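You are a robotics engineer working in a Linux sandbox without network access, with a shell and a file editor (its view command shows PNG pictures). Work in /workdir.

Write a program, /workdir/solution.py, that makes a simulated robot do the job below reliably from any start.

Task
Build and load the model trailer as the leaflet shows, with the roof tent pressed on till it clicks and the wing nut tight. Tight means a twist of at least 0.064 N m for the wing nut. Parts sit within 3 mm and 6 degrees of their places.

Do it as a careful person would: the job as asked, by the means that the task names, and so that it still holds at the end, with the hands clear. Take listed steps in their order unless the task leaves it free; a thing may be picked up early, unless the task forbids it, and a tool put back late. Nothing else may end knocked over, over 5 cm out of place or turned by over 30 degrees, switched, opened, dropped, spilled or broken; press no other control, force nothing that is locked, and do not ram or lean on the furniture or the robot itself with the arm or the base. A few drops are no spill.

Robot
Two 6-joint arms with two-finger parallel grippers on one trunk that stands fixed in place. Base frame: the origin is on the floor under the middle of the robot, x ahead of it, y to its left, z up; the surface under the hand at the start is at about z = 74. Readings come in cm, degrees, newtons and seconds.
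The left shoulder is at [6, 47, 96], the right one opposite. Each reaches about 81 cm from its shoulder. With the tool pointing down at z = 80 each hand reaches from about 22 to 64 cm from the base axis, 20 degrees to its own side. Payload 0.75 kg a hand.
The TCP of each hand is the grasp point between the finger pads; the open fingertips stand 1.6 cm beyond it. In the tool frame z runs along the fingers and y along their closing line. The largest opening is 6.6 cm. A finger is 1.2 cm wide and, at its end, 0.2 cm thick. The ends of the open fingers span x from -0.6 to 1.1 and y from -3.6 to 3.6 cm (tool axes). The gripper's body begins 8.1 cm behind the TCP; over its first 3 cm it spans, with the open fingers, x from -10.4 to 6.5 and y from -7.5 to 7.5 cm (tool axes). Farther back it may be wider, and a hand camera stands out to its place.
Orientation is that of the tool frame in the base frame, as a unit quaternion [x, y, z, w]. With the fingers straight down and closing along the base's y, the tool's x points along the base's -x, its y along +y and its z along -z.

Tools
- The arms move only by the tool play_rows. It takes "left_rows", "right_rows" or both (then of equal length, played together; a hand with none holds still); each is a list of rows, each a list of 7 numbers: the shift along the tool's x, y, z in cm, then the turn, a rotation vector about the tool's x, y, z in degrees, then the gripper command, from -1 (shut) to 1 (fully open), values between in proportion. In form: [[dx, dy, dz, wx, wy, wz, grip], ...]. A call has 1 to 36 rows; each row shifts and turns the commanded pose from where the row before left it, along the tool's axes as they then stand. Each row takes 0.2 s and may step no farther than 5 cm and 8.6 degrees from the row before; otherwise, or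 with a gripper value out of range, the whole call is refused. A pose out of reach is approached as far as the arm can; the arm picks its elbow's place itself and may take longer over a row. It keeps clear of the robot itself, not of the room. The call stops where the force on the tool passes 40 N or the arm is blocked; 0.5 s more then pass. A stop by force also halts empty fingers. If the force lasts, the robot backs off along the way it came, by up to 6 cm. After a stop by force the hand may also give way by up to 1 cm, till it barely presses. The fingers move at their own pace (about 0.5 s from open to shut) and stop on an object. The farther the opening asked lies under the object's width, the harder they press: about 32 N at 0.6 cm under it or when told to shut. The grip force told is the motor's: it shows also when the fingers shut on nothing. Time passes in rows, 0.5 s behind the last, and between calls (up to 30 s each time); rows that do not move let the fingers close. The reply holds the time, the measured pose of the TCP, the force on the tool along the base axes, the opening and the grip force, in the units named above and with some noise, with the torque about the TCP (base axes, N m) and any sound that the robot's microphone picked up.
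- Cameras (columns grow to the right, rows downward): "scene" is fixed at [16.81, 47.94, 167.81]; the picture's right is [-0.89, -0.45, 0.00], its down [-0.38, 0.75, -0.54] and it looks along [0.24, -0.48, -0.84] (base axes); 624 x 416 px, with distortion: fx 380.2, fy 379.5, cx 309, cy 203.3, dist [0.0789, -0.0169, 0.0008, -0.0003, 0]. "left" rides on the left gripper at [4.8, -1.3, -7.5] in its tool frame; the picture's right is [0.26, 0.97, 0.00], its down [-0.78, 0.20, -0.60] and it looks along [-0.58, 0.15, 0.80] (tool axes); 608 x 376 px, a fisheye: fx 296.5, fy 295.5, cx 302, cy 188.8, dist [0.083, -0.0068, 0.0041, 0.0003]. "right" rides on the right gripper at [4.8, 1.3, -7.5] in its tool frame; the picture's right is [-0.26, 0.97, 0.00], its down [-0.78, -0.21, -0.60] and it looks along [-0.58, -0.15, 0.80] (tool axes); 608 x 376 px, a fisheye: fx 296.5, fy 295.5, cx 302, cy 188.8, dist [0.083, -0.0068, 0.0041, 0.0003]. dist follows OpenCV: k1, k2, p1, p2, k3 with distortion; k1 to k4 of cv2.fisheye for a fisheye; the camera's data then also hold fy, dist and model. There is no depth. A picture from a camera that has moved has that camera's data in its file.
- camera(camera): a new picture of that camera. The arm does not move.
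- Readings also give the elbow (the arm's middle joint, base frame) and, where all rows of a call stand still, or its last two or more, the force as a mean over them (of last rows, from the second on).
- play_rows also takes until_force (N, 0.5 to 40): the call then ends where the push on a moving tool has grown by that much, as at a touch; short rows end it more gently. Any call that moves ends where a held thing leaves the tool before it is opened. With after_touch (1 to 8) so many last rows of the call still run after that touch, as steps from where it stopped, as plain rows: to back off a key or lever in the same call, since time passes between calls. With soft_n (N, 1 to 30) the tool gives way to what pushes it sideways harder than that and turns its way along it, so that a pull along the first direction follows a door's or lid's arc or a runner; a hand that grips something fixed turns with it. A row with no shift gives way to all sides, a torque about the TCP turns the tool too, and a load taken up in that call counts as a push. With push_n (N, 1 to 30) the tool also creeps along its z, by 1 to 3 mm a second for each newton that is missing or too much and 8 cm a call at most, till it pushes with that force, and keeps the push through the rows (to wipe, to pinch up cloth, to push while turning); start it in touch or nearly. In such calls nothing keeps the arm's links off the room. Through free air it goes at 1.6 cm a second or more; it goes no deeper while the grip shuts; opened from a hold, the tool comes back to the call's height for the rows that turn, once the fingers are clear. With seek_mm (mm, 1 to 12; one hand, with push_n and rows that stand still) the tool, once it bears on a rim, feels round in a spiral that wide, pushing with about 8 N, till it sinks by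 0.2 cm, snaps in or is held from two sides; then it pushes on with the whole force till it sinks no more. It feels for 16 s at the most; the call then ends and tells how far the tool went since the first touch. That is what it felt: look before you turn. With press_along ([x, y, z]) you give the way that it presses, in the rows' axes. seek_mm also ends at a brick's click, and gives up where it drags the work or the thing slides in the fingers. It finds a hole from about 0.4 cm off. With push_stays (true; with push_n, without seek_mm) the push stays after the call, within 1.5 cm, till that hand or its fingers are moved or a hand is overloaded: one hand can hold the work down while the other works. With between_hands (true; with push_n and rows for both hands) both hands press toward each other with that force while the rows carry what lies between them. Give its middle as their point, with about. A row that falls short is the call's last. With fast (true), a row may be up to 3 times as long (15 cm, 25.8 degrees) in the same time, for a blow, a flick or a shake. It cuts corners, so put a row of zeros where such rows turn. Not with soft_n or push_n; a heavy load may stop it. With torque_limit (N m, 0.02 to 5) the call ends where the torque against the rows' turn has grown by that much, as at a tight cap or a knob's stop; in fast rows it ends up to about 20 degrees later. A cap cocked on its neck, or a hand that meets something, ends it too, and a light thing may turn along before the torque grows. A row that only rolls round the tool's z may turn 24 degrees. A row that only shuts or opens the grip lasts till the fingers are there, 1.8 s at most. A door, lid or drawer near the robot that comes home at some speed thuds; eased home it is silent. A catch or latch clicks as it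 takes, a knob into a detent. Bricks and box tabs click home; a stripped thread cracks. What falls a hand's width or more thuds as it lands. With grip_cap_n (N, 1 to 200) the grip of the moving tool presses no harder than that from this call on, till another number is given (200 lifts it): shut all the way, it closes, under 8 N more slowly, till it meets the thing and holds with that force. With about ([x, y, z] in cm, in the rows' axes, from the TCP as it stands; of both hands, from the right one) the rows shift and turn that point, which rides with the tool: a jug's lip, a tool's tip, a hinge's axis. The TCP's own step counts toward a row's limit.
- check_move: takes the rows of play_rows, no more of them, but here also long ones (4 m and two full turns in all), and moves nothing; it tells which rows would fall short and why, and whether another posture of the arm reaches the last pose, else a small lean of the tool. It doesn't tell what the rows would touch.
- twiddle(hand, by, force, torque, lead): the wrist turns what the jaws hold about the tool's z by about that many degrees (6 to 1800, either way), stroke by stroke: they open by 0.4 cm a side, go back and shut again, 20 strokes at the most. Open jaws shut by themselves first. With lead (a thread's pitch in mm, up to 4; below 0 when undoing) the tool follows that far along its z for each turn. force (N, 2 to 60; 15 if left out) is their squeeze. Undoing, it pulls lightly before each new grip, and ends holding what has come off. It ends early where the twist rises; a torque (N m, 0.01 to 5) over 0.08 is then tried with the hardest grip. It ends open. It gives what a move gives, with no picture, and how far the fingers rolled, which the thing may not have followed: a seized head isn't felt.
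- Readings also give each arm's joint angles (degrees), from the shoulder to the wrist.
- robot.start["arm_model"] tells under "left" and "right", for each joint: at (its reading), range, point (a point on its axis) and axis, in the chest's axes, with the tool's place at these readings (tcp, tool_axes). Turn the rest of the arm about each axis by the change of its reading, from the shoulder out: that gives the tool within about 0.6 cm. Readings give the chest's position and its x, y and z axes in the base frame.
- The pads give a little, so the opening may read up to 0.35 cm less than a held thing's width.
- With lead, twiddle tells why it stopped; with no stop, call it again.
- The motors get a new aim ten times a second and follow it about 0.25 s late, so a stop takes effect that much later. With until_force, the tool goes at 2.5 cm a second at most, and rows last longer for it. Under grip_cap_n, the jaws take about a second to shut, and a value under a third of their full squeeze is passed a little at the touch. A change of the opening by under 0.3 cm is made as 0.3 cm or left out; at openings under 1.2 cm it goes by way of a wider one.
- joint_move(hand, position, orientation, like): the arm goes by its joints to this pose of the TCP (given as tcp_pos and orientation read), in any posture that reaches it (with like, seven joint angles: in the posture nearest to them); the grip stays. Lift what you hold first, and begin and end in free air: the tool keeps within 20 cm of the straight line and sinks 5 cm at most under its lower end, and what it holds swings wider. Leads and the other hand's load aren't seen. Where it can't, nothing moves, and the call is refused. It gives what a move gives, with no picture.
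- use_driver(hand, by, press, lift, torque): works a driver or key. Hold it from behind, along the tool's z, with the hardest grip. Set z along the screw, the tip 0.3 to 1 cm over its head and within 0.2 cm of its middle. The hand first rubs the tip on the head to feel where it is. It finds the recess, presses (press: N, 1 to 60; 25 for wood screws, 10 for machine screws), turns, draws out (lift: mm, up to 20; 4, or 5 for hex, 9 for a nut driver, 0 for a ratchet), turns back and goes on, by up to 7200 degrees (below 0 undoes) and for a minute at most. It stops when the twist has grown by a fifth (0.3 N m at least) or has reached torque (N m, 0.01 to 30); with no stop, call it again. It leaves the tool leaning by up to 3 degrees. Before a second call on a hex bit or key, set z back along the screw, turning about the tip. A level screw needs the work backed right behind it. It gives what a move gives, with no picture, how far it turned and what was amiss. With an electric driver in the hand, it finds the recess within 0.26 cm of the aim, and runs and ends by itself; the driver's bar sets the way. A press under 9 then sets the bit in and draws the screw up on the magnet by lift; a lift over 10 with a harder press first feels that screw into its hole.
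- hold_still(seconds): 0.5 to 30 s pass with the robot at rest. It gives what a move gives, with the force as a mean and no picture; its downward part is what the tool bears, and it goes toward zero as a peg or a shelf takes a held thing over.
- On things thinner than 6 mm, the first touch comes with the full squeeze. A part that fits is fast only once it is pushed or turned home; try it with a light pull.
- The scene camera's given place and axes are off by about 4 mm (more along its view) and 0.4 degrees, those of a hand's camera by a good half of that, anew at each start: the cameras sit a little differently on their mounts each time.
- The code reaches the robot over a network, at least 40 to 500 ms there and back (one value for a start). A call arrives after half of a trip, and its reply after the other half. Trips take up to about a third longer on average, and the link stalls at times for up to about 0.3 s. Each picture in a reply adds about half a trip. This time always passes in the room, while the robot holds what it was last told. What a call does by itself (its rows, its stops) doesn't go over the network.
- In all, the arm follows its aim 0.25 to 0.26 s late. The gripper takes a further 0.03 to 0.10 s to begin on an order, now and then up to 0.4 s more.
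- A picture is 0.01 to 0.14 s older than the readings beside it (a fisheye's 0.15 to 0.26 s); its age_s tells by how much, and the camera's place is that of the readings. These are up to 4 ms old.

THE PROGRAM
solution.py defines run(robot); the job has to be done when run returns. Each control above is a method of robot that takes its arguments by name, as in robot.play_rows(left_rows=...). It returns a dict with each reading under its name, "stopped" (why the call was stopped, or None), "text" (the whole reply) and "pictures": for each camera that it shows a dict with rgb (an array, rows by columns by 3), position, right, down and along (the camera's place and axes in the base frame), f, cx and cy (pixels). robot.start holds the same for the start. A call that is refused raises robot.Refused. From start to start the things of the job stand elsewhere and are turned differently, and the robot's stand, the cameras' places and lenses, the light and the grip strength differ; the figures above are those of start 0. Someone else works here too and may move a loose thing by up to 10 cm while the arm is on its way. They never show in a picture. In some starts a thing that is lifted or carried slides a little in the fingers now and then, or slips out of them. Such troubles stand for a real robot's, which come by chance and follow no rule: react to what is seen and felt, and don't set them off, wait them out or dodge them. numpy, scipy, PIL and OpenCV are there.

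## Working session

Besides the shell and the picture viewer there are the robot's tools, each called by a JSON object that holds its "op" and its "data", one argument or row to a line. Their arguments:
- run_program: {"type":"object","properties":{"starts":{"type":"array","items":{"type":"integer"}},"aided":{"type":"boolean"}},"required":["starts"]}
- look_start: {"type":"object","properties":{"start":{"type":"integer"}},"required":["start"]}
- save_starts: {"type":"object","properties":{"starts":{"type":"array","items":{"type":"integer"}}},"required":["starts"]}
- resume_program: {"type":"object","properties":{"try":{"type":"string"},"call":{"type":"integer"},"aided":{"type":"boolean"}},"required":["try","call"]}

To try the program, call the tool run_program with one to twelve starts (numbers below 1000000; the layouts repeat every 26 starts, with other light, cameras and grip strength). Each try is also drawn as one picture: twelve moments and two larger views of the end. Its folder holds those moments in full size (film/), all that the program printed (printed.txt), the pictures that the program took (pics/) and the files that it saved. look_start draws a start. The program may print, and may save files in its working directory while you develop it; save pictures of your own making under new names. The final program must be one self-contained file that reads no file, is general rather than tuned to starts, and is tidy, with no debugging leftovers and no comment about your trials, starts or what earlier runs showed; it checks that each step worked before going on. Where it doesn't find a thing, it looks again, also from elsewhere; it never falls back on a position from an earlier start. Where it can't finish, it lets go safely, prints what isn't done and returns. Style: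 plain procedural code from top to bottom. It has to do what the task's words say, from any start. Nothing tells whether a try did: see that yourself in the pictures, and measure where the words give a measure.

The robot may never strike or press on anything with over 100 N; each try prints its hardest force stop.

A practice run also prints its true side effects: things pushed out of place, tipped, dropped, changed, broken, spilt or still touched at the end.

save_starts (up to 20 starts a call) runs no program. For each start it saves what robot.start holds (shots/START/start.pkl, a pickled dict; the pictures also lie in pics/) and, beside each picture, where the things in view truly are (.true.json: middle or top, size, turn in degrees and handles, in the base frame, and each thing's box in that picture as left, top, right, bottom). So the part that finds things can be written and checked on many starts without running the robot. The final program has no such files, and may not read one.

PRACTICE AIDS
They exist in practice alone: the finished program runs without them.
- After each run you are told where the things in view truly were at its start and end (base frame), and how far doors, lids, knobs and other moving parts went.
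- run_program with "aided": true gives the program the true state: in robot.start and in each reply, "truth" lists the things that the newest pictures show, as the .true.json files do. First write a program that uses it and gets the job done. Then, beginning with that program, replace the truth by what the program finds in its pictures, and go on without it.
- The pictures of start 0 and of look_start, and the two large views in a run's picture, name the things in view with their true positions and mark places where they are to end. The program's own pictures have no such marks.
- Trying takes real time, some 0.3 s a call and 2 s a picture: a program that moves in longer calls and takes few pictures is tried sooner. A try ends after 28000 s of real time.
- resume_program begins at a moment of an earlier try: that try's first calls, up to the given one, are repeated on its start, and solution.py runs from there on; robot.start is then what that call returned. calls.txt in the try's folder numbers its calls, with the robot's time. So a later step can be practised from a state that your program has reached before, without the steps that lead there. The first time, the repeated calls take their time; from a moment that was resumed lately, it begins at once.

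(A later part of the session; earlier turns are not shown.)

View /workdir/runs/031_start173/film.png

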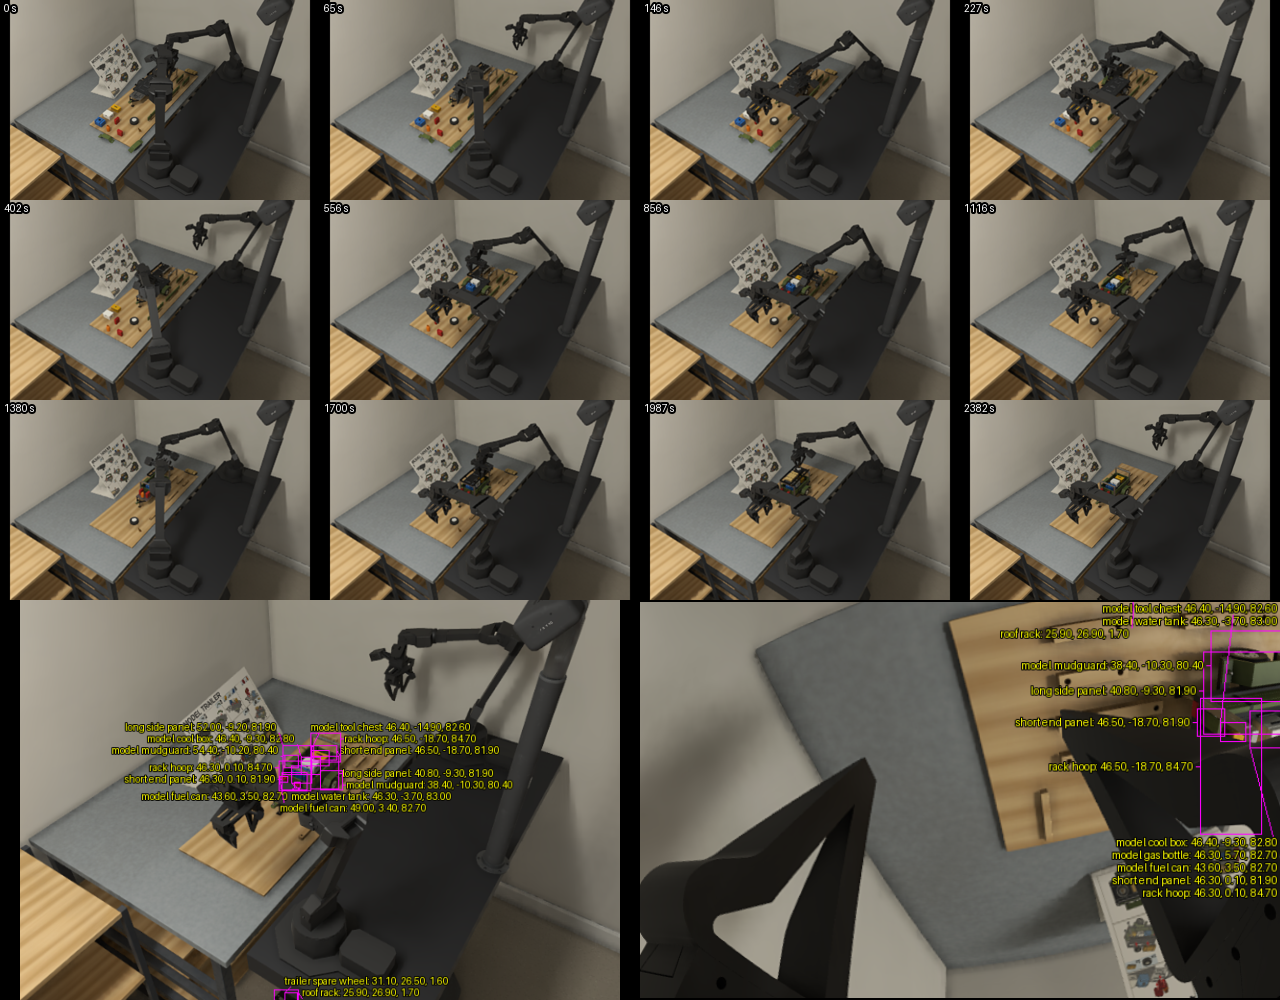

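```bash
cd /workdir/dev; python3 ov.py 031_start173 "[1034,1040,1049,1053,1061,1066,1074,1041,1067]" 3 "(200,110,420,300)" 3; cd ..; for f in runs/0{26,30,31}_*/trace.txt; do echo "$(basename $(dirname $f)) $(awk '/CHECKPOINT 17 /,0' $f | grep "in? \|MISSED\|stroke" | awk '{ if ($2=="in?") printf "in(%s %s) ",$3,$4; else if ($2=="MISSED") printf "M "; else if (n++<1) {sub(/.*stroke/,""); printf "first stroke %s", $0} }')"; done | cut -c1-220
```

```text
026_start140 in(0.04 0.50) first stroke  0.75 [0.02 0.04 0.41] -29.50 -0.01 1645.70
026_start141 in(0.05 0.43) first stroke  0.75 [-0.07  0.    0.51] -29.80 0.01 1791.90
026_start142 in(0.06 0.56) first stroke  0.78 [-0.05  0.02  0.42] -29.80 0.03 1564.30
026_start143 in(0.07 0.53) first stroke  0.55 [-0.03 -0.01  0.48] -29.10 0.01 1543.60
026_start144 in(0.17 0.73) first stroke  0.76 [-0.05  0.03  0.44] -29.60 0.03 1519.80
026_start145 in(2.68 0.18) M in(2.68 0.16) M in(2.69 0.19) M in(2.62 0.17) M in(2.48 0.06) M in(2.65 0.17) M in(2.65 0.15) M in(2.66 0.19) M in(2.63 0.15) M in(2.60 0.20) M in(2.61 0.21) M in(2.60 0.20) M 
026_start146 
026_start147 in(0.09 0.61) first stroke  0.84 [-0.02  0.01  0.44] -29.90 -0.02 1776.50
026_start148 in(0.16 0.71) first stroke  0.70 [-0.02  0.04  0.46] -29.70 0.01 2134.60
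026_start149 in(0.04 0.49) first stroke  0.78 [-0.03  0.06  0.38] -29.90 0.04 1840.40
026_start150 in(0.03 0.56) first stroke  0.68 [0.36 0.61 0.47] -29.90 0.01 2238.50in(0.04 0.48) 
026_start151 in(0.06 0.56) first stroke  0.71 [-0.05  0.02  0.43] -29.30 0.01 2002.30
030_start158 in(0.02 0.50) first stroke  0.76 [-0.04  0.06  0.34] -29.80 -0.01 1693.00
030_start159 in(0.13 0.77) first stroke  0.76 [-0.06  0.01  0.45] -30.00 0.01 1406.30
030_start160 in(0.04 0.54) first stroke  0.78 [-0.02  0.03  0.41] -29.70 0.02 1815.30
030_start161 
030_start162 
030_start163 in(0.22 0.69) first stroke  0 [0.1  0.15 0.56] -30.00 -0.04 1463.90
030_start164 in(0.12 0.58) first stroke  0.84 [-0.01  0.02  0.45] -29.30 0.00 1510.50
030_start165 in(0.07 0.62) first stroke  0.73 [-0.05  0.    0.46] -29.90 0.03 1745.30
030_start166 in(0.05 0.57) first stroke  0.71 [-0.01  0.04  0.39] -29.70 -0.05 2147.80
030_start167 in(0.03 0.50) first stroke  0.77 [-0.02  0.02  0.42] -30.30 0.04 1669.90
030_start168 in(0.02 0.46) first stroke  0.72 [-0.    0.05  0.4 ] -30.00 -0.02 1841.90
030_start169 in(0.04 0.52) first stroke  0.84 [-0.07  0.05  0.39] -29.60 0.02 1657.40
031_start170 in(0.10 0.52) first stroke  0.78 [0.   0.03 0.38] -29.80 0.02 1894.30
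031_start171 
031_start172 in(0.35 1.53) M in(0.21 0.77) M in(0.04 0.50) first stroke  0.63 [-0.01  0.    0.46] -30.10 0.01 2524.60
031_start173 in(0.14 0.97) M in(0.21 1.09) M in(0.22 0.65) M M M 
031_start174 in(0.03 0.56) first stroke  0.65 [-0.06  0.02  0.43] -30.20 0.01 2205.20
031_start175 
031_start176 in(0.03 0.38) first stroke  0.78 [-0.05  0.02  0.47] -29.80 -0.02 2074.70
031_start177 in(0.06 0.51) first stroke  0.72 [-0.08 -0.    0.5 ] -29.90 0.03 2010.80
031_start178 in(0.13 0.75) M in(0.01 0.50) first stroke  0.84 [-0.04  0.    0.45] -29.50 0.00 2067.40
031_start179 in(0.17 0.72) M in(0.23 0.75) M in(0.02 0.44) first stroke  0.73 [0.05 0.01 0.42] -30.00 -0.04 2008.40
031_start180 in(0.02 0.44) first stroke  0.82 [-0.01  0.04  0.37] -30.20 -0.02 1702.80
031_start181 in(0.03 0.53) first stroke  0.81 [-0.01  0.04  0.38] -29.90 -0.02 2181.70
```

View /workdir/v/a.png

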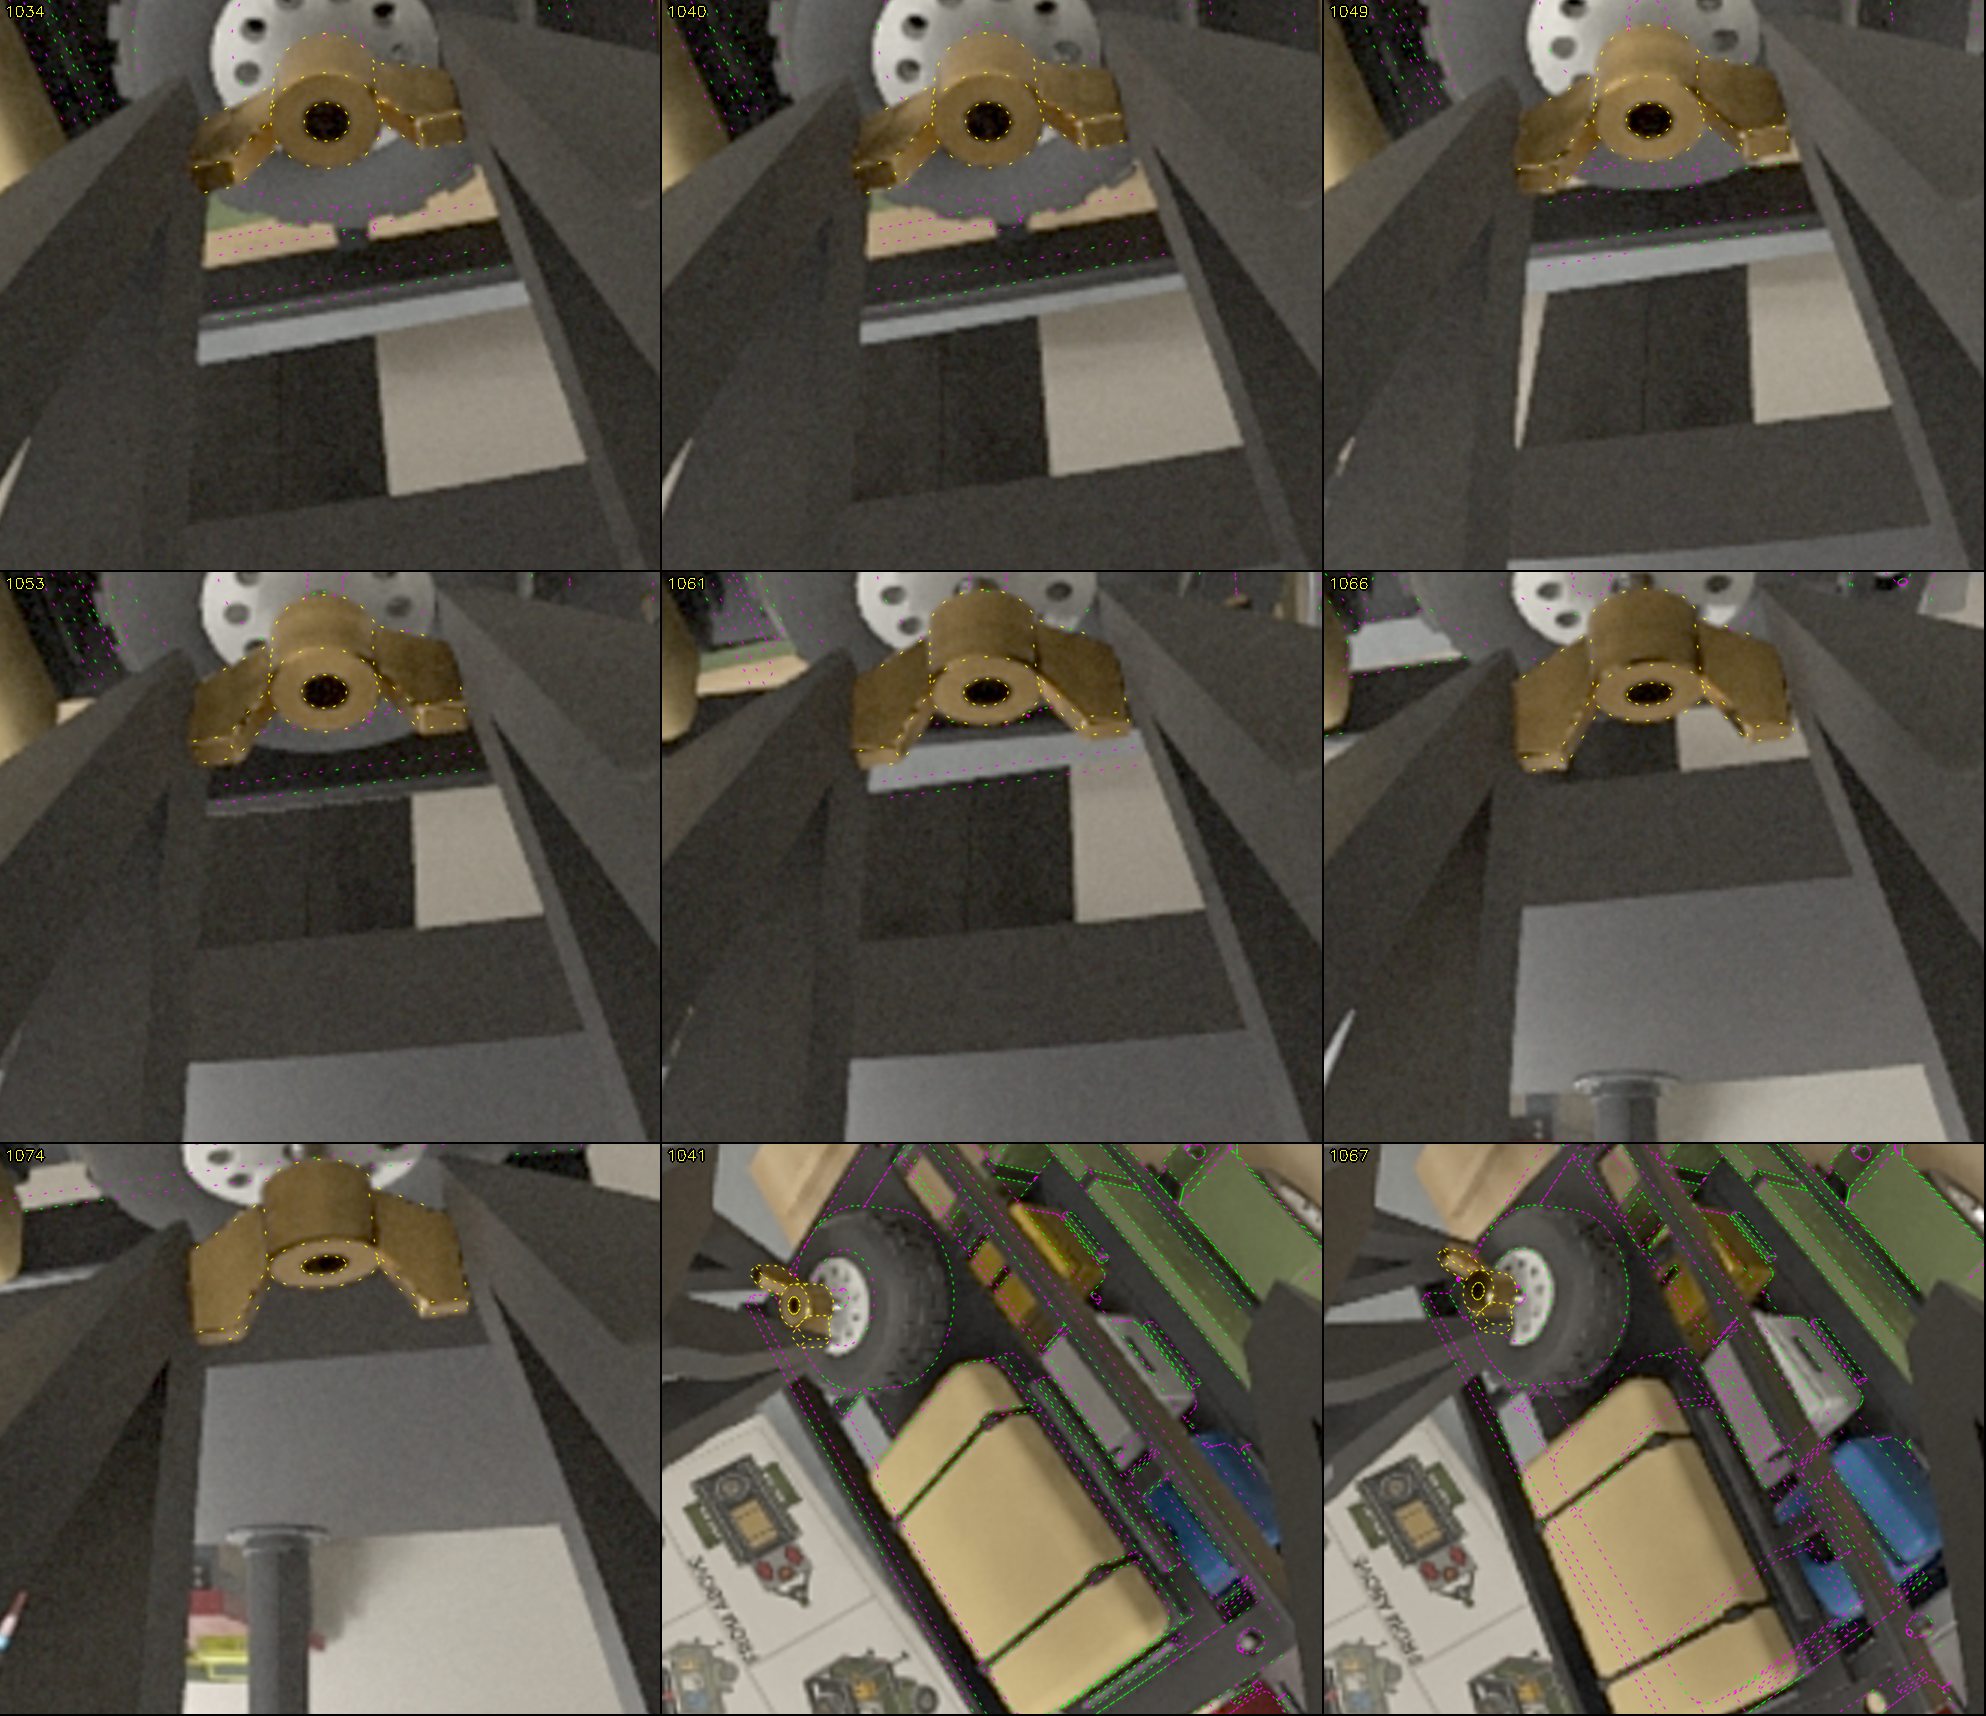

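```bash
cd /workdir; awk '/CHECKPOINT 14 /,/MISSED nut/' runs/031_start173/trace.txt | grep -v "try \|stock" | cut -c1-160 | head -150
```

```text
[836] CHECKPOINT 14 time 1628.80 real 2386.30
[836] stand 0 0.37 0.37
[836]   plan 0.63 [0] 0
[836] MOVE rack 1 right True 0.45 lean 0.24 0.00 [-5.07 -0.4   2.06] [46.53 -9.21 88.34] 1628.80
[839]    sight rack 1 0.82 372.97 [ 0.   -0.01 -0.01  0.09 -0.13  0.08]
[842]    sight rack 1 0.90 354.39 [ 0.   -0.02 -0.02 -0.07 -0.26  0.05]
[844]    in [ 0.1   0.03  0.02 -0.31  0.21 -0.08]
[845]    shut 0.41 0.45 30.10
[848]    load rack 1 0.80 242.22 [-0.02 -0.    0.02  0.01 -0.05  0.18]
[848]    trailer 0.71 156.24 [-0.09  0.1  -0.03  0.36  0.13  0.16]
[848]     carrier 0.00 0.00 [0. 0. 0. 0. 0. 0.]
[850]   POST 32 1.90 0.015167436828348905 [-0.2  -0.75 -0.63] 13.66
[854]    load rack 1 0.75 225.14 [-0.01  0.    0.01  0.03  0.09 -0.09]
[854]    trailer 0.71 134.82 [-0.   -0.05 -0.02 -0.16  0.09 -0.26]
[854]     carrier 0.69 7.87 [-0.01  0.01 -0.06  0.06  0.04 -0.09]
[855]    trailer 0.74 700.39 [ 0.13 -0.25  0.32 -0.53 -0.01  0.5 ]
[855]     carrier 0.84 116.44 [-0.01  0.01  0.01 -0.03 -0.06  0.06]
[855]    across False 0.73 606.95 [-0.01 -0.05 -0.11  0.17  0.15 -0.28]
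[855]   over 1.45 [ 0.07 -0.08  1.41  0.4   0.07  0.25]
[860]   ready 1 0.06 [-0.04  0.01  1.35  0.15 -0.05 -0.1 ]
[861]   lowered 0.82 [ 0.02  0.03  0.98  0.27 -0.17 -0.12] [0.3, 0.7, 1.7]
[862]   lowered 0.33 [ 0.07  0.08  0.49  0.24 -0.15 -0.03] [0.2, 0.7, 1.7]
[863]   lowered -0.15 [ 0.06  0.11  0.11  0.28 -0.17 -0.01] [2.2, 2.9, 7.8]
[864]    load rack 1 0.78 231.36 [ 0.02  0.01 -0.04 -0.74 -0.1  -0.25]
[864]    trailer 0.74 134.34 [ 0.02  0.    0.11  0.1  -0.14  0.19]
[864]     carrier 0.68 11.16 [-0.01  0.01 -0.03  0.08  0.01 -0.08]
[865]    trailer 0.75 648.05 [ 0.14 -0.27  0.26 -0.62  0.3   0.43]
[865]     carrier 0.78 73.57 [-0.01  0.05  0.02 -0.15 -0.02 -0.01]
[865]    across False 0.70 569.75 [-0.06 -0.02 -0.05 -0.16  0.39 -0.01]
[865]   in? 0.15 0.15 [ 0.02  0.14  0.09 -0.15 -0.4   0.12]
[871]    trailer 0.77 319.57 [-0.01  0.09  0.07  0.09 -0.17  0.15]
[871]     carrier 0.72 22.61 [ 0.01 -0.01  0.01  0.05  0.04  0.06]
[871]   seated? 1 0.80 0 False
[873]    trailer 0.75 293.65 [-0.    0.16  0.18 -0.36 -0.09 -0.04]
[873]     carrier 0.62 27.60 [-0.01  0.01  0.02 -0.08  0.01 -0.01]
[873]   seated? 2 0.78 0 False
[873] CHECKPOINT 15 time 1709.90 real 2501.17
[873]   plan 2.93 [2, 0] 0
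[873] MOVE wheel 1 left False 5.66 lean 14.23 15.00 [0.   0.73 2.26] [33.51 -1.23 74.77] 1709.90
[876]    sight wheel 1 0.79 77.00 [ 0.08  0.12  0.2   4.28 -2.96 -0.01]
[879]    sight wheel 1 0.78 77.71 [ 0.01 -0.04 -0.   -1.14 -0.24 -0.  ]
[881]    in [-0.11 -0.03 -0.01  0.31  0.04  0.02]
[882]    shut 5.61 5.66 30.10
[885]    load wheel 1 0.80 75.79 [ 0.04 -0.04  0.14  1.58  3.28  0.41]
[887]    down [-0.04 -0.24  0.53 -0.5   0.12 -0.05]
[891]   plan 0.42 [0] 0
[891] MOVE wheel 1 right True 5.66 lean 10.00 10.00 [0.31 0.54 2.32] [ 46.46 -14.36  88.76] 1756.10
[894]    sight wheel 1 0.78 75.93 [-0.03 -0.27  0.03 -0.87  0.56  0.02]
[897]    sight wheel 1 0.75 74.42 [-0.01 -0.02  0.03  0.18 -0.13 -0.  ]
[899]    in [-0.07  0.04  0.05  0.16 -0.06  0.09]
[900]    shut 5.53 5.66 29.60
[903]    load wheel 1 0.77 74.28 [ 0.05 -0.02  0.04 -0.19 -0.6  -0.03]
[903]    trailer 0.72 600.69 [ 0.07 -0.11  0.1  -0.41  0.35  0.29]
[903]     carrier 0.80 389.12 [ 0.01  0.02  0.01  0.05 -0.08  0.04]
[906]    load wheel 1 0.78 74.71 [-0.    0.   -0.   -0.09 -0.17 -0.01]
[906]    trailer 0.69 599.60 [ 0.01 -0.03  0.02 -0.1   0.13 -0.05]
[906]     carrier 0.76 386.10 [ 0.02  0.02  0.01  0.03 -0.13  0.03]
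[906]   over 3.48 [-0.1   0.09  3.45  0.4  -0.13 -0.08]
[910]   ready 1 0.03 [-0.    0.02  3.28  0.35 -0.07  0.01]
[911]   lowered 2.84 [ 0.04 -0.11  3.06 -0.04 -0.32 -0.11] [7.4, 7.2, 0.8]
[912]   lowered 2.35 [ 0.14 -0.14  3.   -0.45 -0.58  0.16] [2.2, 2.8, 11.2]
[912]   MISSED wheel 1 False
[915]   POST 16 5.62 0.0 [-0.23 -0.86 -0.45] 18.60
[918]    load wheel 1 0.73 69.95 [-0.15 -0.04  0.23  0.39 -1.05  0.09]
[918]    trailer 0.67 598.66 [-0.04  0.01 -0.03  0.07  0.04  0.03]
[918]     carrier 0.75 390.97 [ 0.01  0.01  0.01  0.03 -0.06  0.03]
[919]    trailer 0.73 747.73 [ 0.24  0.01  0.05  0.28 -0.35  0.23]
[919]     carrier 0.74 437.11 [ 0.01  0.    0.01 -0.09 -0.04  0.2 ]
[919]    across False 0.78 30.97 [-0.06 -0.08  0.24  0.14  0.98 -0.  ]
[919]   over 3.48 [ 0.02 -0.12  3.53  0.75  0.17  0.09]
[927]   ready 2 0.08 [-0.1  -0.02  3.22 -0.14  0.07 -0.07]
[928]   lowered 2.84 [-0.03  0.03  2.97 -0.17 -0.06  0.12] [1.4, 0.7, 1.4]
[929]   lowered 2.35 [ 0.05 -0.01  2.62 -0.2  -0.19  0.24] [-0.8, -0.1, 0.7]
[930]    load wheel 1 0.69 67.37 [-0.14  0.01  0.21  0.55 -0.2   0.11]
[930]    trailer 0.68 608.66 [ 0.04 -0.04 -0.02 -0.06  0.01 -0.1 ]
[930]     carrier 0.75 393.04 [ 0.01  0.02  0.01  0.06 -0.04  0.05]
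[931]    trailer 0.72 717.56 [ 0.15  0.02  0.06  0.25 -0.32  0.27]
[931]     carrier 0.73 412.58 [ 0.01 -0.    0.01 -0.08 -0.04  0.18]
[931]    across False 0.67 24.27 [-0.05 -0.06  0.21  0.22  0.6  -0.  ]
[931]   over 2.35 [ 0.04  0.05  2.61 -0.07 -0.16  0.29]
[932]   worked 2.34 [0. 0.] [1.2, -0.2, 2.7]
[933]   worked 1.95 [0. 0.] [1.3, 1.9, 3.9]
[934]   worked 1.92 [0. 0.] [-7.0, -5.4, 4.7]
[935]   worked 1.95 [0.34 0.  ] [-9.0, -7.6, 2.6]
[936]   worked 1.94 [-0.34  0.  ] [8.7, 7.6, 3.2]
[937]   worked 1.67 [0.   0.34] [-4.5, -4.6, -0.1]
[938]   worked 1.56 [0.   0.17] [1.3, -0.6, 2.7]
[939]   worked 1.31 [-0.   -0.34] [-6.0, -4.2, -0.1]
[940]   worked 0.95 [-0.   -0.17] [-0.2, -1.0, 1.6]
[941]   worked 0.63 [-0.   -0.09] [-0.9, 1.0, 3.0]
[942]   worked 0.42 [-0.   -0.04] [-1.2, 0.9, 3.7]
[943]   worked 0.18 [-0.   -0.02] [0.1, -0.1, 3.4]
[950]    trailer 0.73 994.42 [-0.01 -0.02  0.    0.02  0.13  0.02]
[950]     carrier 0.78 606.09 [ 0.02  0.03  0.    0.14 -0.11  0.05]
[950]   seated? 1 0.73 0 False
[952]    trailer 0.69 597.34 [-0.18  0.3   0.16  0.39  0.38 -0.28]
[952]     carrier 0.73 342.45 [0.01 0.04 0.02 0.02 0.   0.03]
[952]   seated? 2 0.77 0 False
[952] CHECKPOINT 16 time 1864.20 real 2701.52
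[952]   plan 0.41 [0] 0
[952] MOVE tent 1 right True 5.18 lean 20.71 10.00 [0.62 0.   2.67] [46.52 -5.54 88.81] 1864.20
[954]    sight tent 1 0.86 122.11 [ 0.01  0.31  0.2   0.89 -0.61 -0.14]
[957]    sight tent 1 0.83 123.23 [-0.05 -0.02  0.04  0.23  0.34 -0.01]
[961]    in [ 0.15  0.04  0.09 -0.24  0.42 -0.26]
[962]    shut 5.08 5.18 29.90
[965]    load tent 1 0.80 118.33 [-0.01 -0.   -0.07 -0.92  0.47  0.08]
[965]    trailer 0.73 487.10 [-0.06  0.22  0.12  0.36  0.33 -0.16]
[965]     carrier 0.81 320.96 [ 0.03  0.07  0.05 -0.06 -0.23  0.01]
[968]    load tent 1 0.85 125.47 [ 0.    0.   -0.01 -0.24 -0.13 -0.31]
[968]    trailer 0.72 561.63 [-0.07 -0.07 -0.02 -0.12  0.38 -0.07]
[968]     carrier 0.80 336.38 [ 0.04  0.02  0.01  0.09 -0.34 -0.02]
[968]   over 0.80 [ 0.1  -0.05  0.52  0.21 -0.39  0.31]
[970]   ready 0 0.07 [-0.06  0.02  0.65  0.09 -0.19  0.08]
[971]   lowered 0.25 [ 0.   -0.08  0.18 -0.45  0.12 -0.28] [11.1, 11.1, 3.2]
[972]   lowered -0.15 [-0.06 -0.04  0.17 -0.23  0.28  0.09] [6.5, 6.5, 2.0]
[973]    load tent 1 0.86 126.24 [-0.01  0.    0.01  0.11 -0.2   0.15]
[973]    trailer 0.68 553.19 [-0.05  0.09  0.01 -0.06 -0.16  0.22]
[973]     carrier 0.76 310.40 [ 0.    0.01  0.01  0.09 -0.06 -0.06]
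[973]   in? 0.08 0.17 [ 0.05  0.04  0.14 -0.59  0.05 -0.19]
[974]   pressing 0.60 0 [6.4, 6.8, 7.3]
[975]   pressing 0.95 0 [7.0, 6.6, 9.0]
[976]   pressing 1.30 0 [6.9, 6.1, 10.9]
[977]   pressing 1.65 0 [3.7, 3.2, 11.4]
[978]   pressing 2.00 1 [3.0, 3.1, 12.2]
[979]   pressing 2.35 1 [2.0, 0.8, 15.6]
[980]   pressing 2.70 1 [1.7, 1.5, 17.8]
[981]   pressed 3.05 1 [0.2, -0.6, 19.0]
[986] CHECKPOINT 17 time 1916.10 real 2761.57
[986]   plan 2.90 [2, 0] 0
[986] MOVE nut 1 left False 3.02 lean 0.51 0.00 [-0.   -0.1   2.11] [26.78  0.27 73.92] 1916.10
[989]    sight nut 1 0.87 52.52 [-0.   -0.02 -0.05  1.33 -0.08  0.37]
[992]    sight nut 1 0.83 59.13 [ 0.03 -0.09  0.04  0.1   0.11  0.14]
[994]    in [-0.08  0.01  0.04 -0.23  0.09 -0.22]
[995]    shut 2.89 3.02 29.80
[998]    load nut 1 0.79 58.72 [ 0.04 -0.   -0.08  1.19  0.25  0.11]
[1000]    down [ 0.14 -0.12  0.31 -0.08 -0.14  0.12]
[1004]   plan 0.30 [0] 0
[1004] MOVE nut 1 right True 3.02 lean 0.00 0.00 [-0.   -0.1   2.11] [ 46.51 -14.12  91.46] 1954.80
[1007]    sight nut 1 0.79 53.47 [ 0.18  0.05 -0.08  0.09 -0.08  0.3 ]
[1010]    sight nut 1 0.78 59.97 [ 0.05 -0.06 -0.04 -0.08  0.   -0.25]
[1012]    in [-0.07  0.07  0.04  0.02  0.01 -0.18]
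[1013]    shut 2.89 3.02 30.00
[1017]    load nut 1 0.73 52.19 [0.06 0.02 0.06 0.04 0.54 0.27]
[1017]    trailer 0.59 728.58 [ 0.04  0.02  0.19 -0.02 -0.26  0.12]
[1017]     carrier 0.67 356.37 [ 0.01  0.08 -0.04 -0.29 -0.06  0.21]
[1020]    load nut 1 0.61 43.55 [-0.01 -0.01  0.02  0.12  0.31  0.08]
[1020]    trailer 0.59 749.68 [ 0.07  0.13  0.02 -0.31  0.03 -0.11]
[1020]     carrier 0.69 361.12 [ 0.01 -0.02  0.01 -0.01 -0.06  0.17]
[1020]   over 1.23 [-0.05 -0.13  1.59  0.45  1.    0.01]
[1032]   ready 4 0.08 [ 0.07  0.06  1.25  0.    0.09 -0.21]
```

```bash
cd /workdir; for s in 172 178 179; do echo == $s; awk '/CHECKPOINT 17 /,/stroke/' runs/031_start$s/trace.txt | grep  "load\|over\|ready\|lowered\|in?\|MISSED\|across\|stroke" | tail -32| cut -c1-130; done; cat dev/q.py
```

```text
== 172
[1291]    load nut 1 0.70 50.82 [-0.08 -0.01 -0.14  0.64  1.28 -0.17]
[1311]    load nut 1 0.63 46.23 [-0.04 -0.02 -0.08  0.41  1.49  0.99]
[1314]    load nut 1 0.51 36.75 [-0.02 -0.01  0.05 -0.13 -0.86 -0.12]
[1314]   over 1.23 [ 0.02 -0.07  1.29 -0.98  0.24 -0.02]
[1319]   ready 1 0.02 [ 0.01  0.01  1.2  -0.04 -0.07 -0.04]
[1320]   lowered 0.69 [-0.15  0.19  1.22  0.4   0.39 -0.06] [7.4, 5.0, 1.8]
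[1321]    load nut 1 0.58 41.97 [ 0.13  0.03 -0.26  2.22 -3.49  0.18]
[1321]   in? 0.35 1.53 [-0.16  0.3   1.53 -3.15  2.63 -0.34]
[1321]   MISSED nut 1 False
[1326]    load nut 1 0.55 40.78 [ 0.   -0.    0.03  0.45  0.82  0.31]
[1327]    across False 0.74 18.22 [-0.    0.    0.    0.39  0.21 -0.06]
[1327]   over 1.23 [-0.01 -0.07  1.23  1.49  0.93 -0.08]
[1329]   ready 0 0.06 [-0.03 -0.05  1.12 -0.02 -0.23 -0.05]
[1330]   lowered 0.69 [-0.21 -0.01  0.8   0.1   0.27 -0.12] [5.5, 4.4, 10.0]
[1331]   lowered 0.30 [-0.23  0.03  0.8   0.13  0.43 -0.17] [2.0, 1.3, 10.3]
[1332]    load nut 1 0.59 43.99 [ 0.   -0.01 -0.04  0.15 -1.11 -0.02]
[1333]    across False 0.72 19.05 [ 0.   -0.02 -0.06  0.46  0.6  -0.1 ]
[1333]   in? 0.21 0.77 [-0.2   0.05  0.77 -0.59  0.98 -0.16]
[1333]   MISSED nut 1 False
[1337]    load nut 1 0.66 49.27 [ 0.04 -0.01 -0.08 -0.17 -0.58  0.29]
[1338]    across True 0.73 18.15 [ 0.01 -0.02 -0.05  2.77 -0.07 -0.53]
[1338]   over 1.23 [-0.1   0.03  1.27  2.32 -0.06 -1.01]
[1340]   ready 0 0.05 [ 0.04  0.03  1.02 -0.26 -0.07 -0.18]
[1341]   lowered 0.69 [ 0.    0.02  0.63 -0.18  0.03 -0.11] [6.7, 3.8, -0.4]
[1342]   lowered 0.30 [-0.1   0.04  0.56 -0.02  0.38  0.02] [10.6, 7.3, 2.9]
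[1343]    load nut 1 0.66 49.69 [ 0.01 -0.03 -0.    1.12 -0.05 -0.19]
[1344]    across False 0.69 18.06 [ 0.01 -0.01  0.    0.33 -0.2   0.08]
[1344]   in? 0.04 0.50 [ 0.02 -0.02  0.5   0.25  1.27  0.05]
[1349]   stroke 0.63 [-0.01  0.    0.46] -30.10 0.01 2524.60
== 178
[1139]    load nut 1 0.67 48.80 [ 0.12 -0.01 -0.23  0.67 -2.16  0.59]
[1158]    load nut 1 0.71 53.84 [-0.06  0.06 -0.1  -8.66  2.92  1.37]
[1161]    load nut 1 0.76 58.39 [ 0.06  0.04 -0.13  0.37 -0.16  0.81]
[1161]   over 1.23 [-0.16 -0.01  1.42  0.46 -0.85 -0.78]
[1163]   ready 0 0.06 [-0.01 -0.06  1.05  0.01 -0.04 -0.  ]
[1164]   lowered 0.69 [ 0.02 -0.1   0.96 -0.05 -0.08 -0.03] [0.9, -0.4, 2.7]
[1165]   lowered 0.30 [ 0.05 -0.07  0.66 -0.07 -0.06 -0.05] [4.0, 1.1, 5.3]
[1166]    load nut 1 0.74 57.85 [ 0.02  0.01 -0.03 -0.04  0.7   0.33]
[1166]   in? 0.13 0.75 [ 0.06 -0.12  0.75 -0.72  0.04 -0.43]
[1166]   MISSED nut 1 False
[1172]    load nut 1 0.79 61.31 [-0.01  0.    0.    0.1   0.2   0.5 ]
[1173]    across False 0.69 22.17 [ 0.01 -0.   -0.02 -0.17  0.03 -0.05]
[1173]   over 1.23 [ 0.06 -0.05  1.24 -0.47 -0.19 -0.46]
[1175]   ready 0 0.06 [-0.04  0.04  1.02  0.21  0.27  0.15]
[1176]   lowered 0.69 [ 0.02 -0.11  0.76 -0.09  0.06  0.08] [-0.2, -0.3, 2.2]
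[1177]   lowered 0.30 [ 0.16 -0.04  0.46 -0.11 -0.17  0.04] [2.4, 2.6, 6.3]
[1178]    load nut 1 0.78 60.79 [-0.01  0.01 -0.06  0.27  0.32  0.02]
[1179]    across False 0.59 18.44 [-0.01 -0.02  0.04  0.   -0.12  0.07]
[1179]   in? 0.01 0.50 [-0.   -0.01  0.5  -0.58 -0.64  0.01]
[1185]   stroke 0.84 [-0.04  0.    0.45] -29.50 0.00 2067.40
== 179
[1067]    load nut 1 0.74 53.48 [ 0.04 -0.01 -0.09  0.79 -1.94  0.02]
[1088]    load nut 1 0.65 48.34 [ 0.04 -0.   -0.25  0.39  0.58  1.69]
[1091]    load nut 1 0.69 50.24 [ 0.03  0.   -0.07  0.1   0.15 -0.13]
[1091]   over 1.23 [-0.15  0.07  1.37  0.25  0.46  0.1 ]
[1096]   ready 1 0.09 [0.07 0.04 1.19 0.18 0.14 0.03]
[1097]   lowered 0.69 [ 0.04  0.08  0.8   0.32  0.36 -0.02] [2.4, 2.7, 4.5]
[1098]   lowered 0.30 [-0.14  0.1   0.76  0.58  0.6   0.11] [6.4, 2.8, 11.1]
[1099]    load nut 1 0.65 48.44 [-0.04  0.01  0.03 -0.81 -2.59 -0.03]
[1099]   in? 0.17 0.72 [ 0.01  0.16  0.72 -2.34 -0.13  0.28]
[1099]   MISSED nut 1 False
[1104]    load nut 1 0.66 48.63 [ 0.02  0.01 -0.07  0.84 -0.23 -0.28]
[1105]    across False 0.64 11.50 [-0.02  0.02 -0.04  0.02 -0.53  0.06]
[1105]   over 1.23 [-0.22 -0.07  1.18 -0.12  0.37  0.35]
[1107]   ready 0 0.07 [ 0.02 -0.07  1.03  0.11 -0.22 -0.1 ]
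[1108]   lowered 0.69 [-0.15 -0.16  0.78 -0.1   0.36 -0.12] [-1.5, -1.0, 1.3]
[1109]   lowered 0.30 [-0.2  -0.11  0.75  0.03  0.53 -0.13] [0.9, 1.2, 9.4]
[1110]    load nut 1 0.55 39.91 [-0.02  0.01 -0.06 -0.22 -0.05 -0.71]
[1111]    across False 0.72 13.38 [-0.02  0.01 -0.05  0.16 -0.39  0.07]
[1111]   in? 0.23 0.75 [-0.17 -0.16  0.75  0.05 -0.04  0.65]
[1111]   MISSED nut 1 False
[1115]    load nut 1 0.58 42.55 [-0.02  0.02 -0.02  0.42  0.57  0.18]
[1116]    across False 0.67 12.96 [-0.02  0.02 -0.05  0.13 -0.37  0.01]
[1116]   over 1.23 [-0.19 -0.06  1.29  0.9   0.36 -0.48]
[1127]   ready 3 0.09 [-0.07  0.06  1.12  0.43  0.15 -0.08]
[1128]   lowered 0.69 [-0.05  0.01  0.84  0.26  0.02 -0.06] [-0.9, -0.8, 3.1]
[1129]   lowered 0.30 [-0.11  0.03  0.5   0.3   0.08 -0.03] [0.8, 0.7, 3.9]
[1130]    load nut 1 0.66 48.50 [-0.04  0.02 -0.03 -0.01 -2.51 -0.16]
[1131]    across True 0.66 11.62 [-0.07  0.03 -0.17  2.63  0.16 -0.28]
[1131]   in? 0.02 0.44 [-0.02 -0.    0.44  0.51  0.48 -0.46]
[1137]   stroke 0.73 [0.05 0.01 0.42] -30.00 -0.04 2008.40
from st import *
import sys
d,L=load_log(sys.argv[1])
for c in range(int(sys.argv[2]),int(sys.argv[3])):
    n,a,r=L[c][:3]
    if n=='camera': print(c,'camera',a); continue
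    h='right' if 'right_rows' in a or a.get('hand')=='right' else 'left'
    rows=a.get(h+'_rows',[])
    print(c,n,h,len(rows),{k:v for k,v in a.items() if 'rows' not in k},np.round(np.sum(rows,0)[:6],1) if len(rows) else '',r[h+'_tcp_pos'],r[h+'_joint angles'],r[h+'_wrist_force'],r[h+'_gripper_width'],r['stopped'])
```

```bash
cd /workdir/dev; python3 q.py 031_start173 1014 1042; python3 ov.py 031_start173 "[1017,1020,1034,1040]" 3 "(100,0,520,300)" 2
```

```text
1014 play_rows right 5 {} [ 0.1  0.3 -3.  -0.7  0.7  0.1] [26.95, -0.18, 76.74] [66.8, 47.1, 0.0, 73.6, -2.7, 60.9, 140.8] [2.7, 5.0, -4.7] 2.89 None
1015 play_rows right 36 {} [  -6.8   -7.   -16.1    1.     0.6 -190.5] [41.93, -10.03, 95.05] [46.7, 35.1, 0.0, 58.9, -2.4, 87.4, -70.5] [-7.0, -6.8, -2.6] 2.89 None
1016 play_rows right 11 {} [  5.5   1.2   0.2  -0.2  -0.3 -63.8] [45.97, -14.16, 95.24] [40.2, 35.4, 0.0, 58.0, -2.1, 87.8, -141.2] [2.4, 3.2, 2.4] 2.89 None
1017 camera {'camera': 'right'}
1018 play_rows right 4 {} [ 0.2 -0.4  0.8 -0.1  0.4 -0.7] [46.2, -13.95, 94.73] [40.4, 36.1, 0.0, 57.8, -2.4, 87.1, -141.5] [-6.1, -4.1, 1.3] 2.89 None
1019 play_rows right 3 {} [ 0.1  0.3  0.4 -0.4 -0.2  0.2] [46.29, -13.9, 94.7] [40.3, 36.1, 0.0, 57.8, -2.5, 86.9, -141.7] [-1.4, -0.8, 7.6] 2.89 None
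1020 camera {'camera': 'right'}
1021 play_rows right 3 {} [ 0.1 -0.3 -0.2 -0.3 -0.1 -0.3] [46.34, -13.79, 94.69] [40.5, 36.9, 0.0, 56.5, -2.8, 87.8, -141.7] [-7.6, -5.6, 3.8] 2.89 None
1022 play_rows right 3 {} [ 0.2  0.2  0.3 -0.3 -0.2  0.2] [46.38, -13.77, 94.69] [40.5, 37.0, 0.0, 56.3, -2.8, 88.0, -141.7] [-8.1, -5.4, 6.3] 2.89 None
1023 play_rows right 2 {} [ 0.   0.  -0.5  0.   0.   0. ] [46.41, -13.79, 94.71] [40.5, 37.4, 0.0, 55.6, -2.8, 88.7, -141.7] [-7.1, -6.5, 2.0] 2.89 None
1024 play_rows right 3 {} [-0.1  0.1  0.8 -0.2 -0.1 -0. ] [46.47, -13.65, 94.68] [40.5, 37.0, 0.0, 56.3, -2.7, 87.6, -141.7] [2.5, 4.3, 15.6] 2.89 None
1025 play_rows right 3 {} [ 0.1 -0.  -0.8  0.1  0.1  0.1] [46.5, -13.84, 94.71] [40.4, 37.2, 0.0, 56.0, -3.0, 88.2, -141.7] [-4.1, -3.1, 2.7] 2.89 None
1026 play_rows right 3 {} [-0.1  0.1  0.8 -0.3 -0.4 -0.1] [46.54, -13.83, 94.67] [40.4, 36.8, 0.0, 56.7, -2.9, 87.4, -141.6] [4.2, 4.1, 14.0] 2.89 None
1027 play_rows right 3 {} [ 0.1  0.  -0.8  0.1  0.2  0.1] [46.54, -14.17, 94.38] [40.1, 37.4, 0.0, 56.2, -3.0, 88.5, -141.8] [-6.9, -5.8, -2.5] 2.89 None
1028 play_rows right 3 {} [-0.1 -0.2  0.6  0.   0.  -0.1] [46.55, -14.17, 94.37] [40.1, 37.5, 0.0, 56.1, -3.0, 88.6, -141.8] [-3.1, -2.2, 5.0] 2.89 None
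1029 play_rows right 3 {} [-0.  -0.1 -1.1  1.   1.2  0. ] [46.54, -14.03, 94.37] [40.3, 37.1, 0.0, 56.9, -3.2, 87.5, -141.5] [8.5, 7.0, 5.2] 2.89 None
1030 play_rows right 3 {} [-0.1 -0.1  0.6 -0.7 -1.2 -0. ] [46.54, -13.98, 94.38] [40.3, 37.7, 0.0, 55.7, -3.0, 88.7, -141.5] [-7.5, -6.8, -2.0] 2.89 None
1031 play_rows right 3 {} [-0.1  0.  -0.7  0.9  1.1 -0.1] [46.51, -13.98, 94.37] [40.3, 37.4, 0.0, 56.3, -2.9, 88.0, -141.5] [9.8, 7.5, 4.9] 2.89 None
1032 play_rows right 2 {} [-0.1 -0.1  0.1 -0.  -0.  -0.1] [46.5, -13.99, 94.37] [40.3, 37.3, 0.0, 56.4, -2.9, 88.0, -141.5] [8.9, 7.0, 4.6] 2.89 None
1033 play_rows right 3 {} [-0.1 -0.1  1.7 -0.9 -1.1 -0.2] [46.52, -13.76, 94.31] [40.5, 36.8, 0.0, 57.5, -3.1, 86.5, -141.4] [5.4, 3.8, 15.3] 2.91 None
1034 camera {'camera': 'right'}
1035 play_rows right 4 {} [ 0.2  0.1 -0.6  0.9 -0.5  0. ] [46.52, -13.91, 94.32] [40.1, 37.1, 0.0, 56.8, -2.3, 87.5, -142.0] [-4.8, -4.8, 4.4] 2.91 None
1036 play_rows right 3 {} [-0.3  0.3 -1.4  0.7  0.9  0. ] [46.37, -14.08, 94.31] [40.0, 37.0, 0.0, 57.0, -2.2, 87.8, -141.9] [7.8, 6.5, 0.1] 2.91 None
1037 play_rows right 3 {} [ 0.4 -0.3 -0.5  1.1  1.1  0. ] [46.35, -13.84, 94.35] [40.1, 36.9, 0.0, 57.1, -1.7, 87.4, -142.1] [3.5, 2.7, -0.4] 2.91 None
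1038 play_rows left 16 {} [  0.2 -40.6  16.4  52.3   2.4 -21.1] [35.02, -3.24, 101.65] [51.0, 20.2, 0.0, 84.6, 44.5, 40.3, 41.9] [-4.8, 5.5, 0.0] 6.6 None
1039 play_rows right 3 {} [-0.   0.2 -0.  -0.5 -0.1  0.2] [46.41, -13.83, 94.52] [40.1, 36.8, 0.0, 57.0, -1.8, 87.3, -142.2] [3.2, 1.9, -2.0] 2.91 None
1040 camera {'camera': 'right'}
1041 camera {'camera': 'left'}
```

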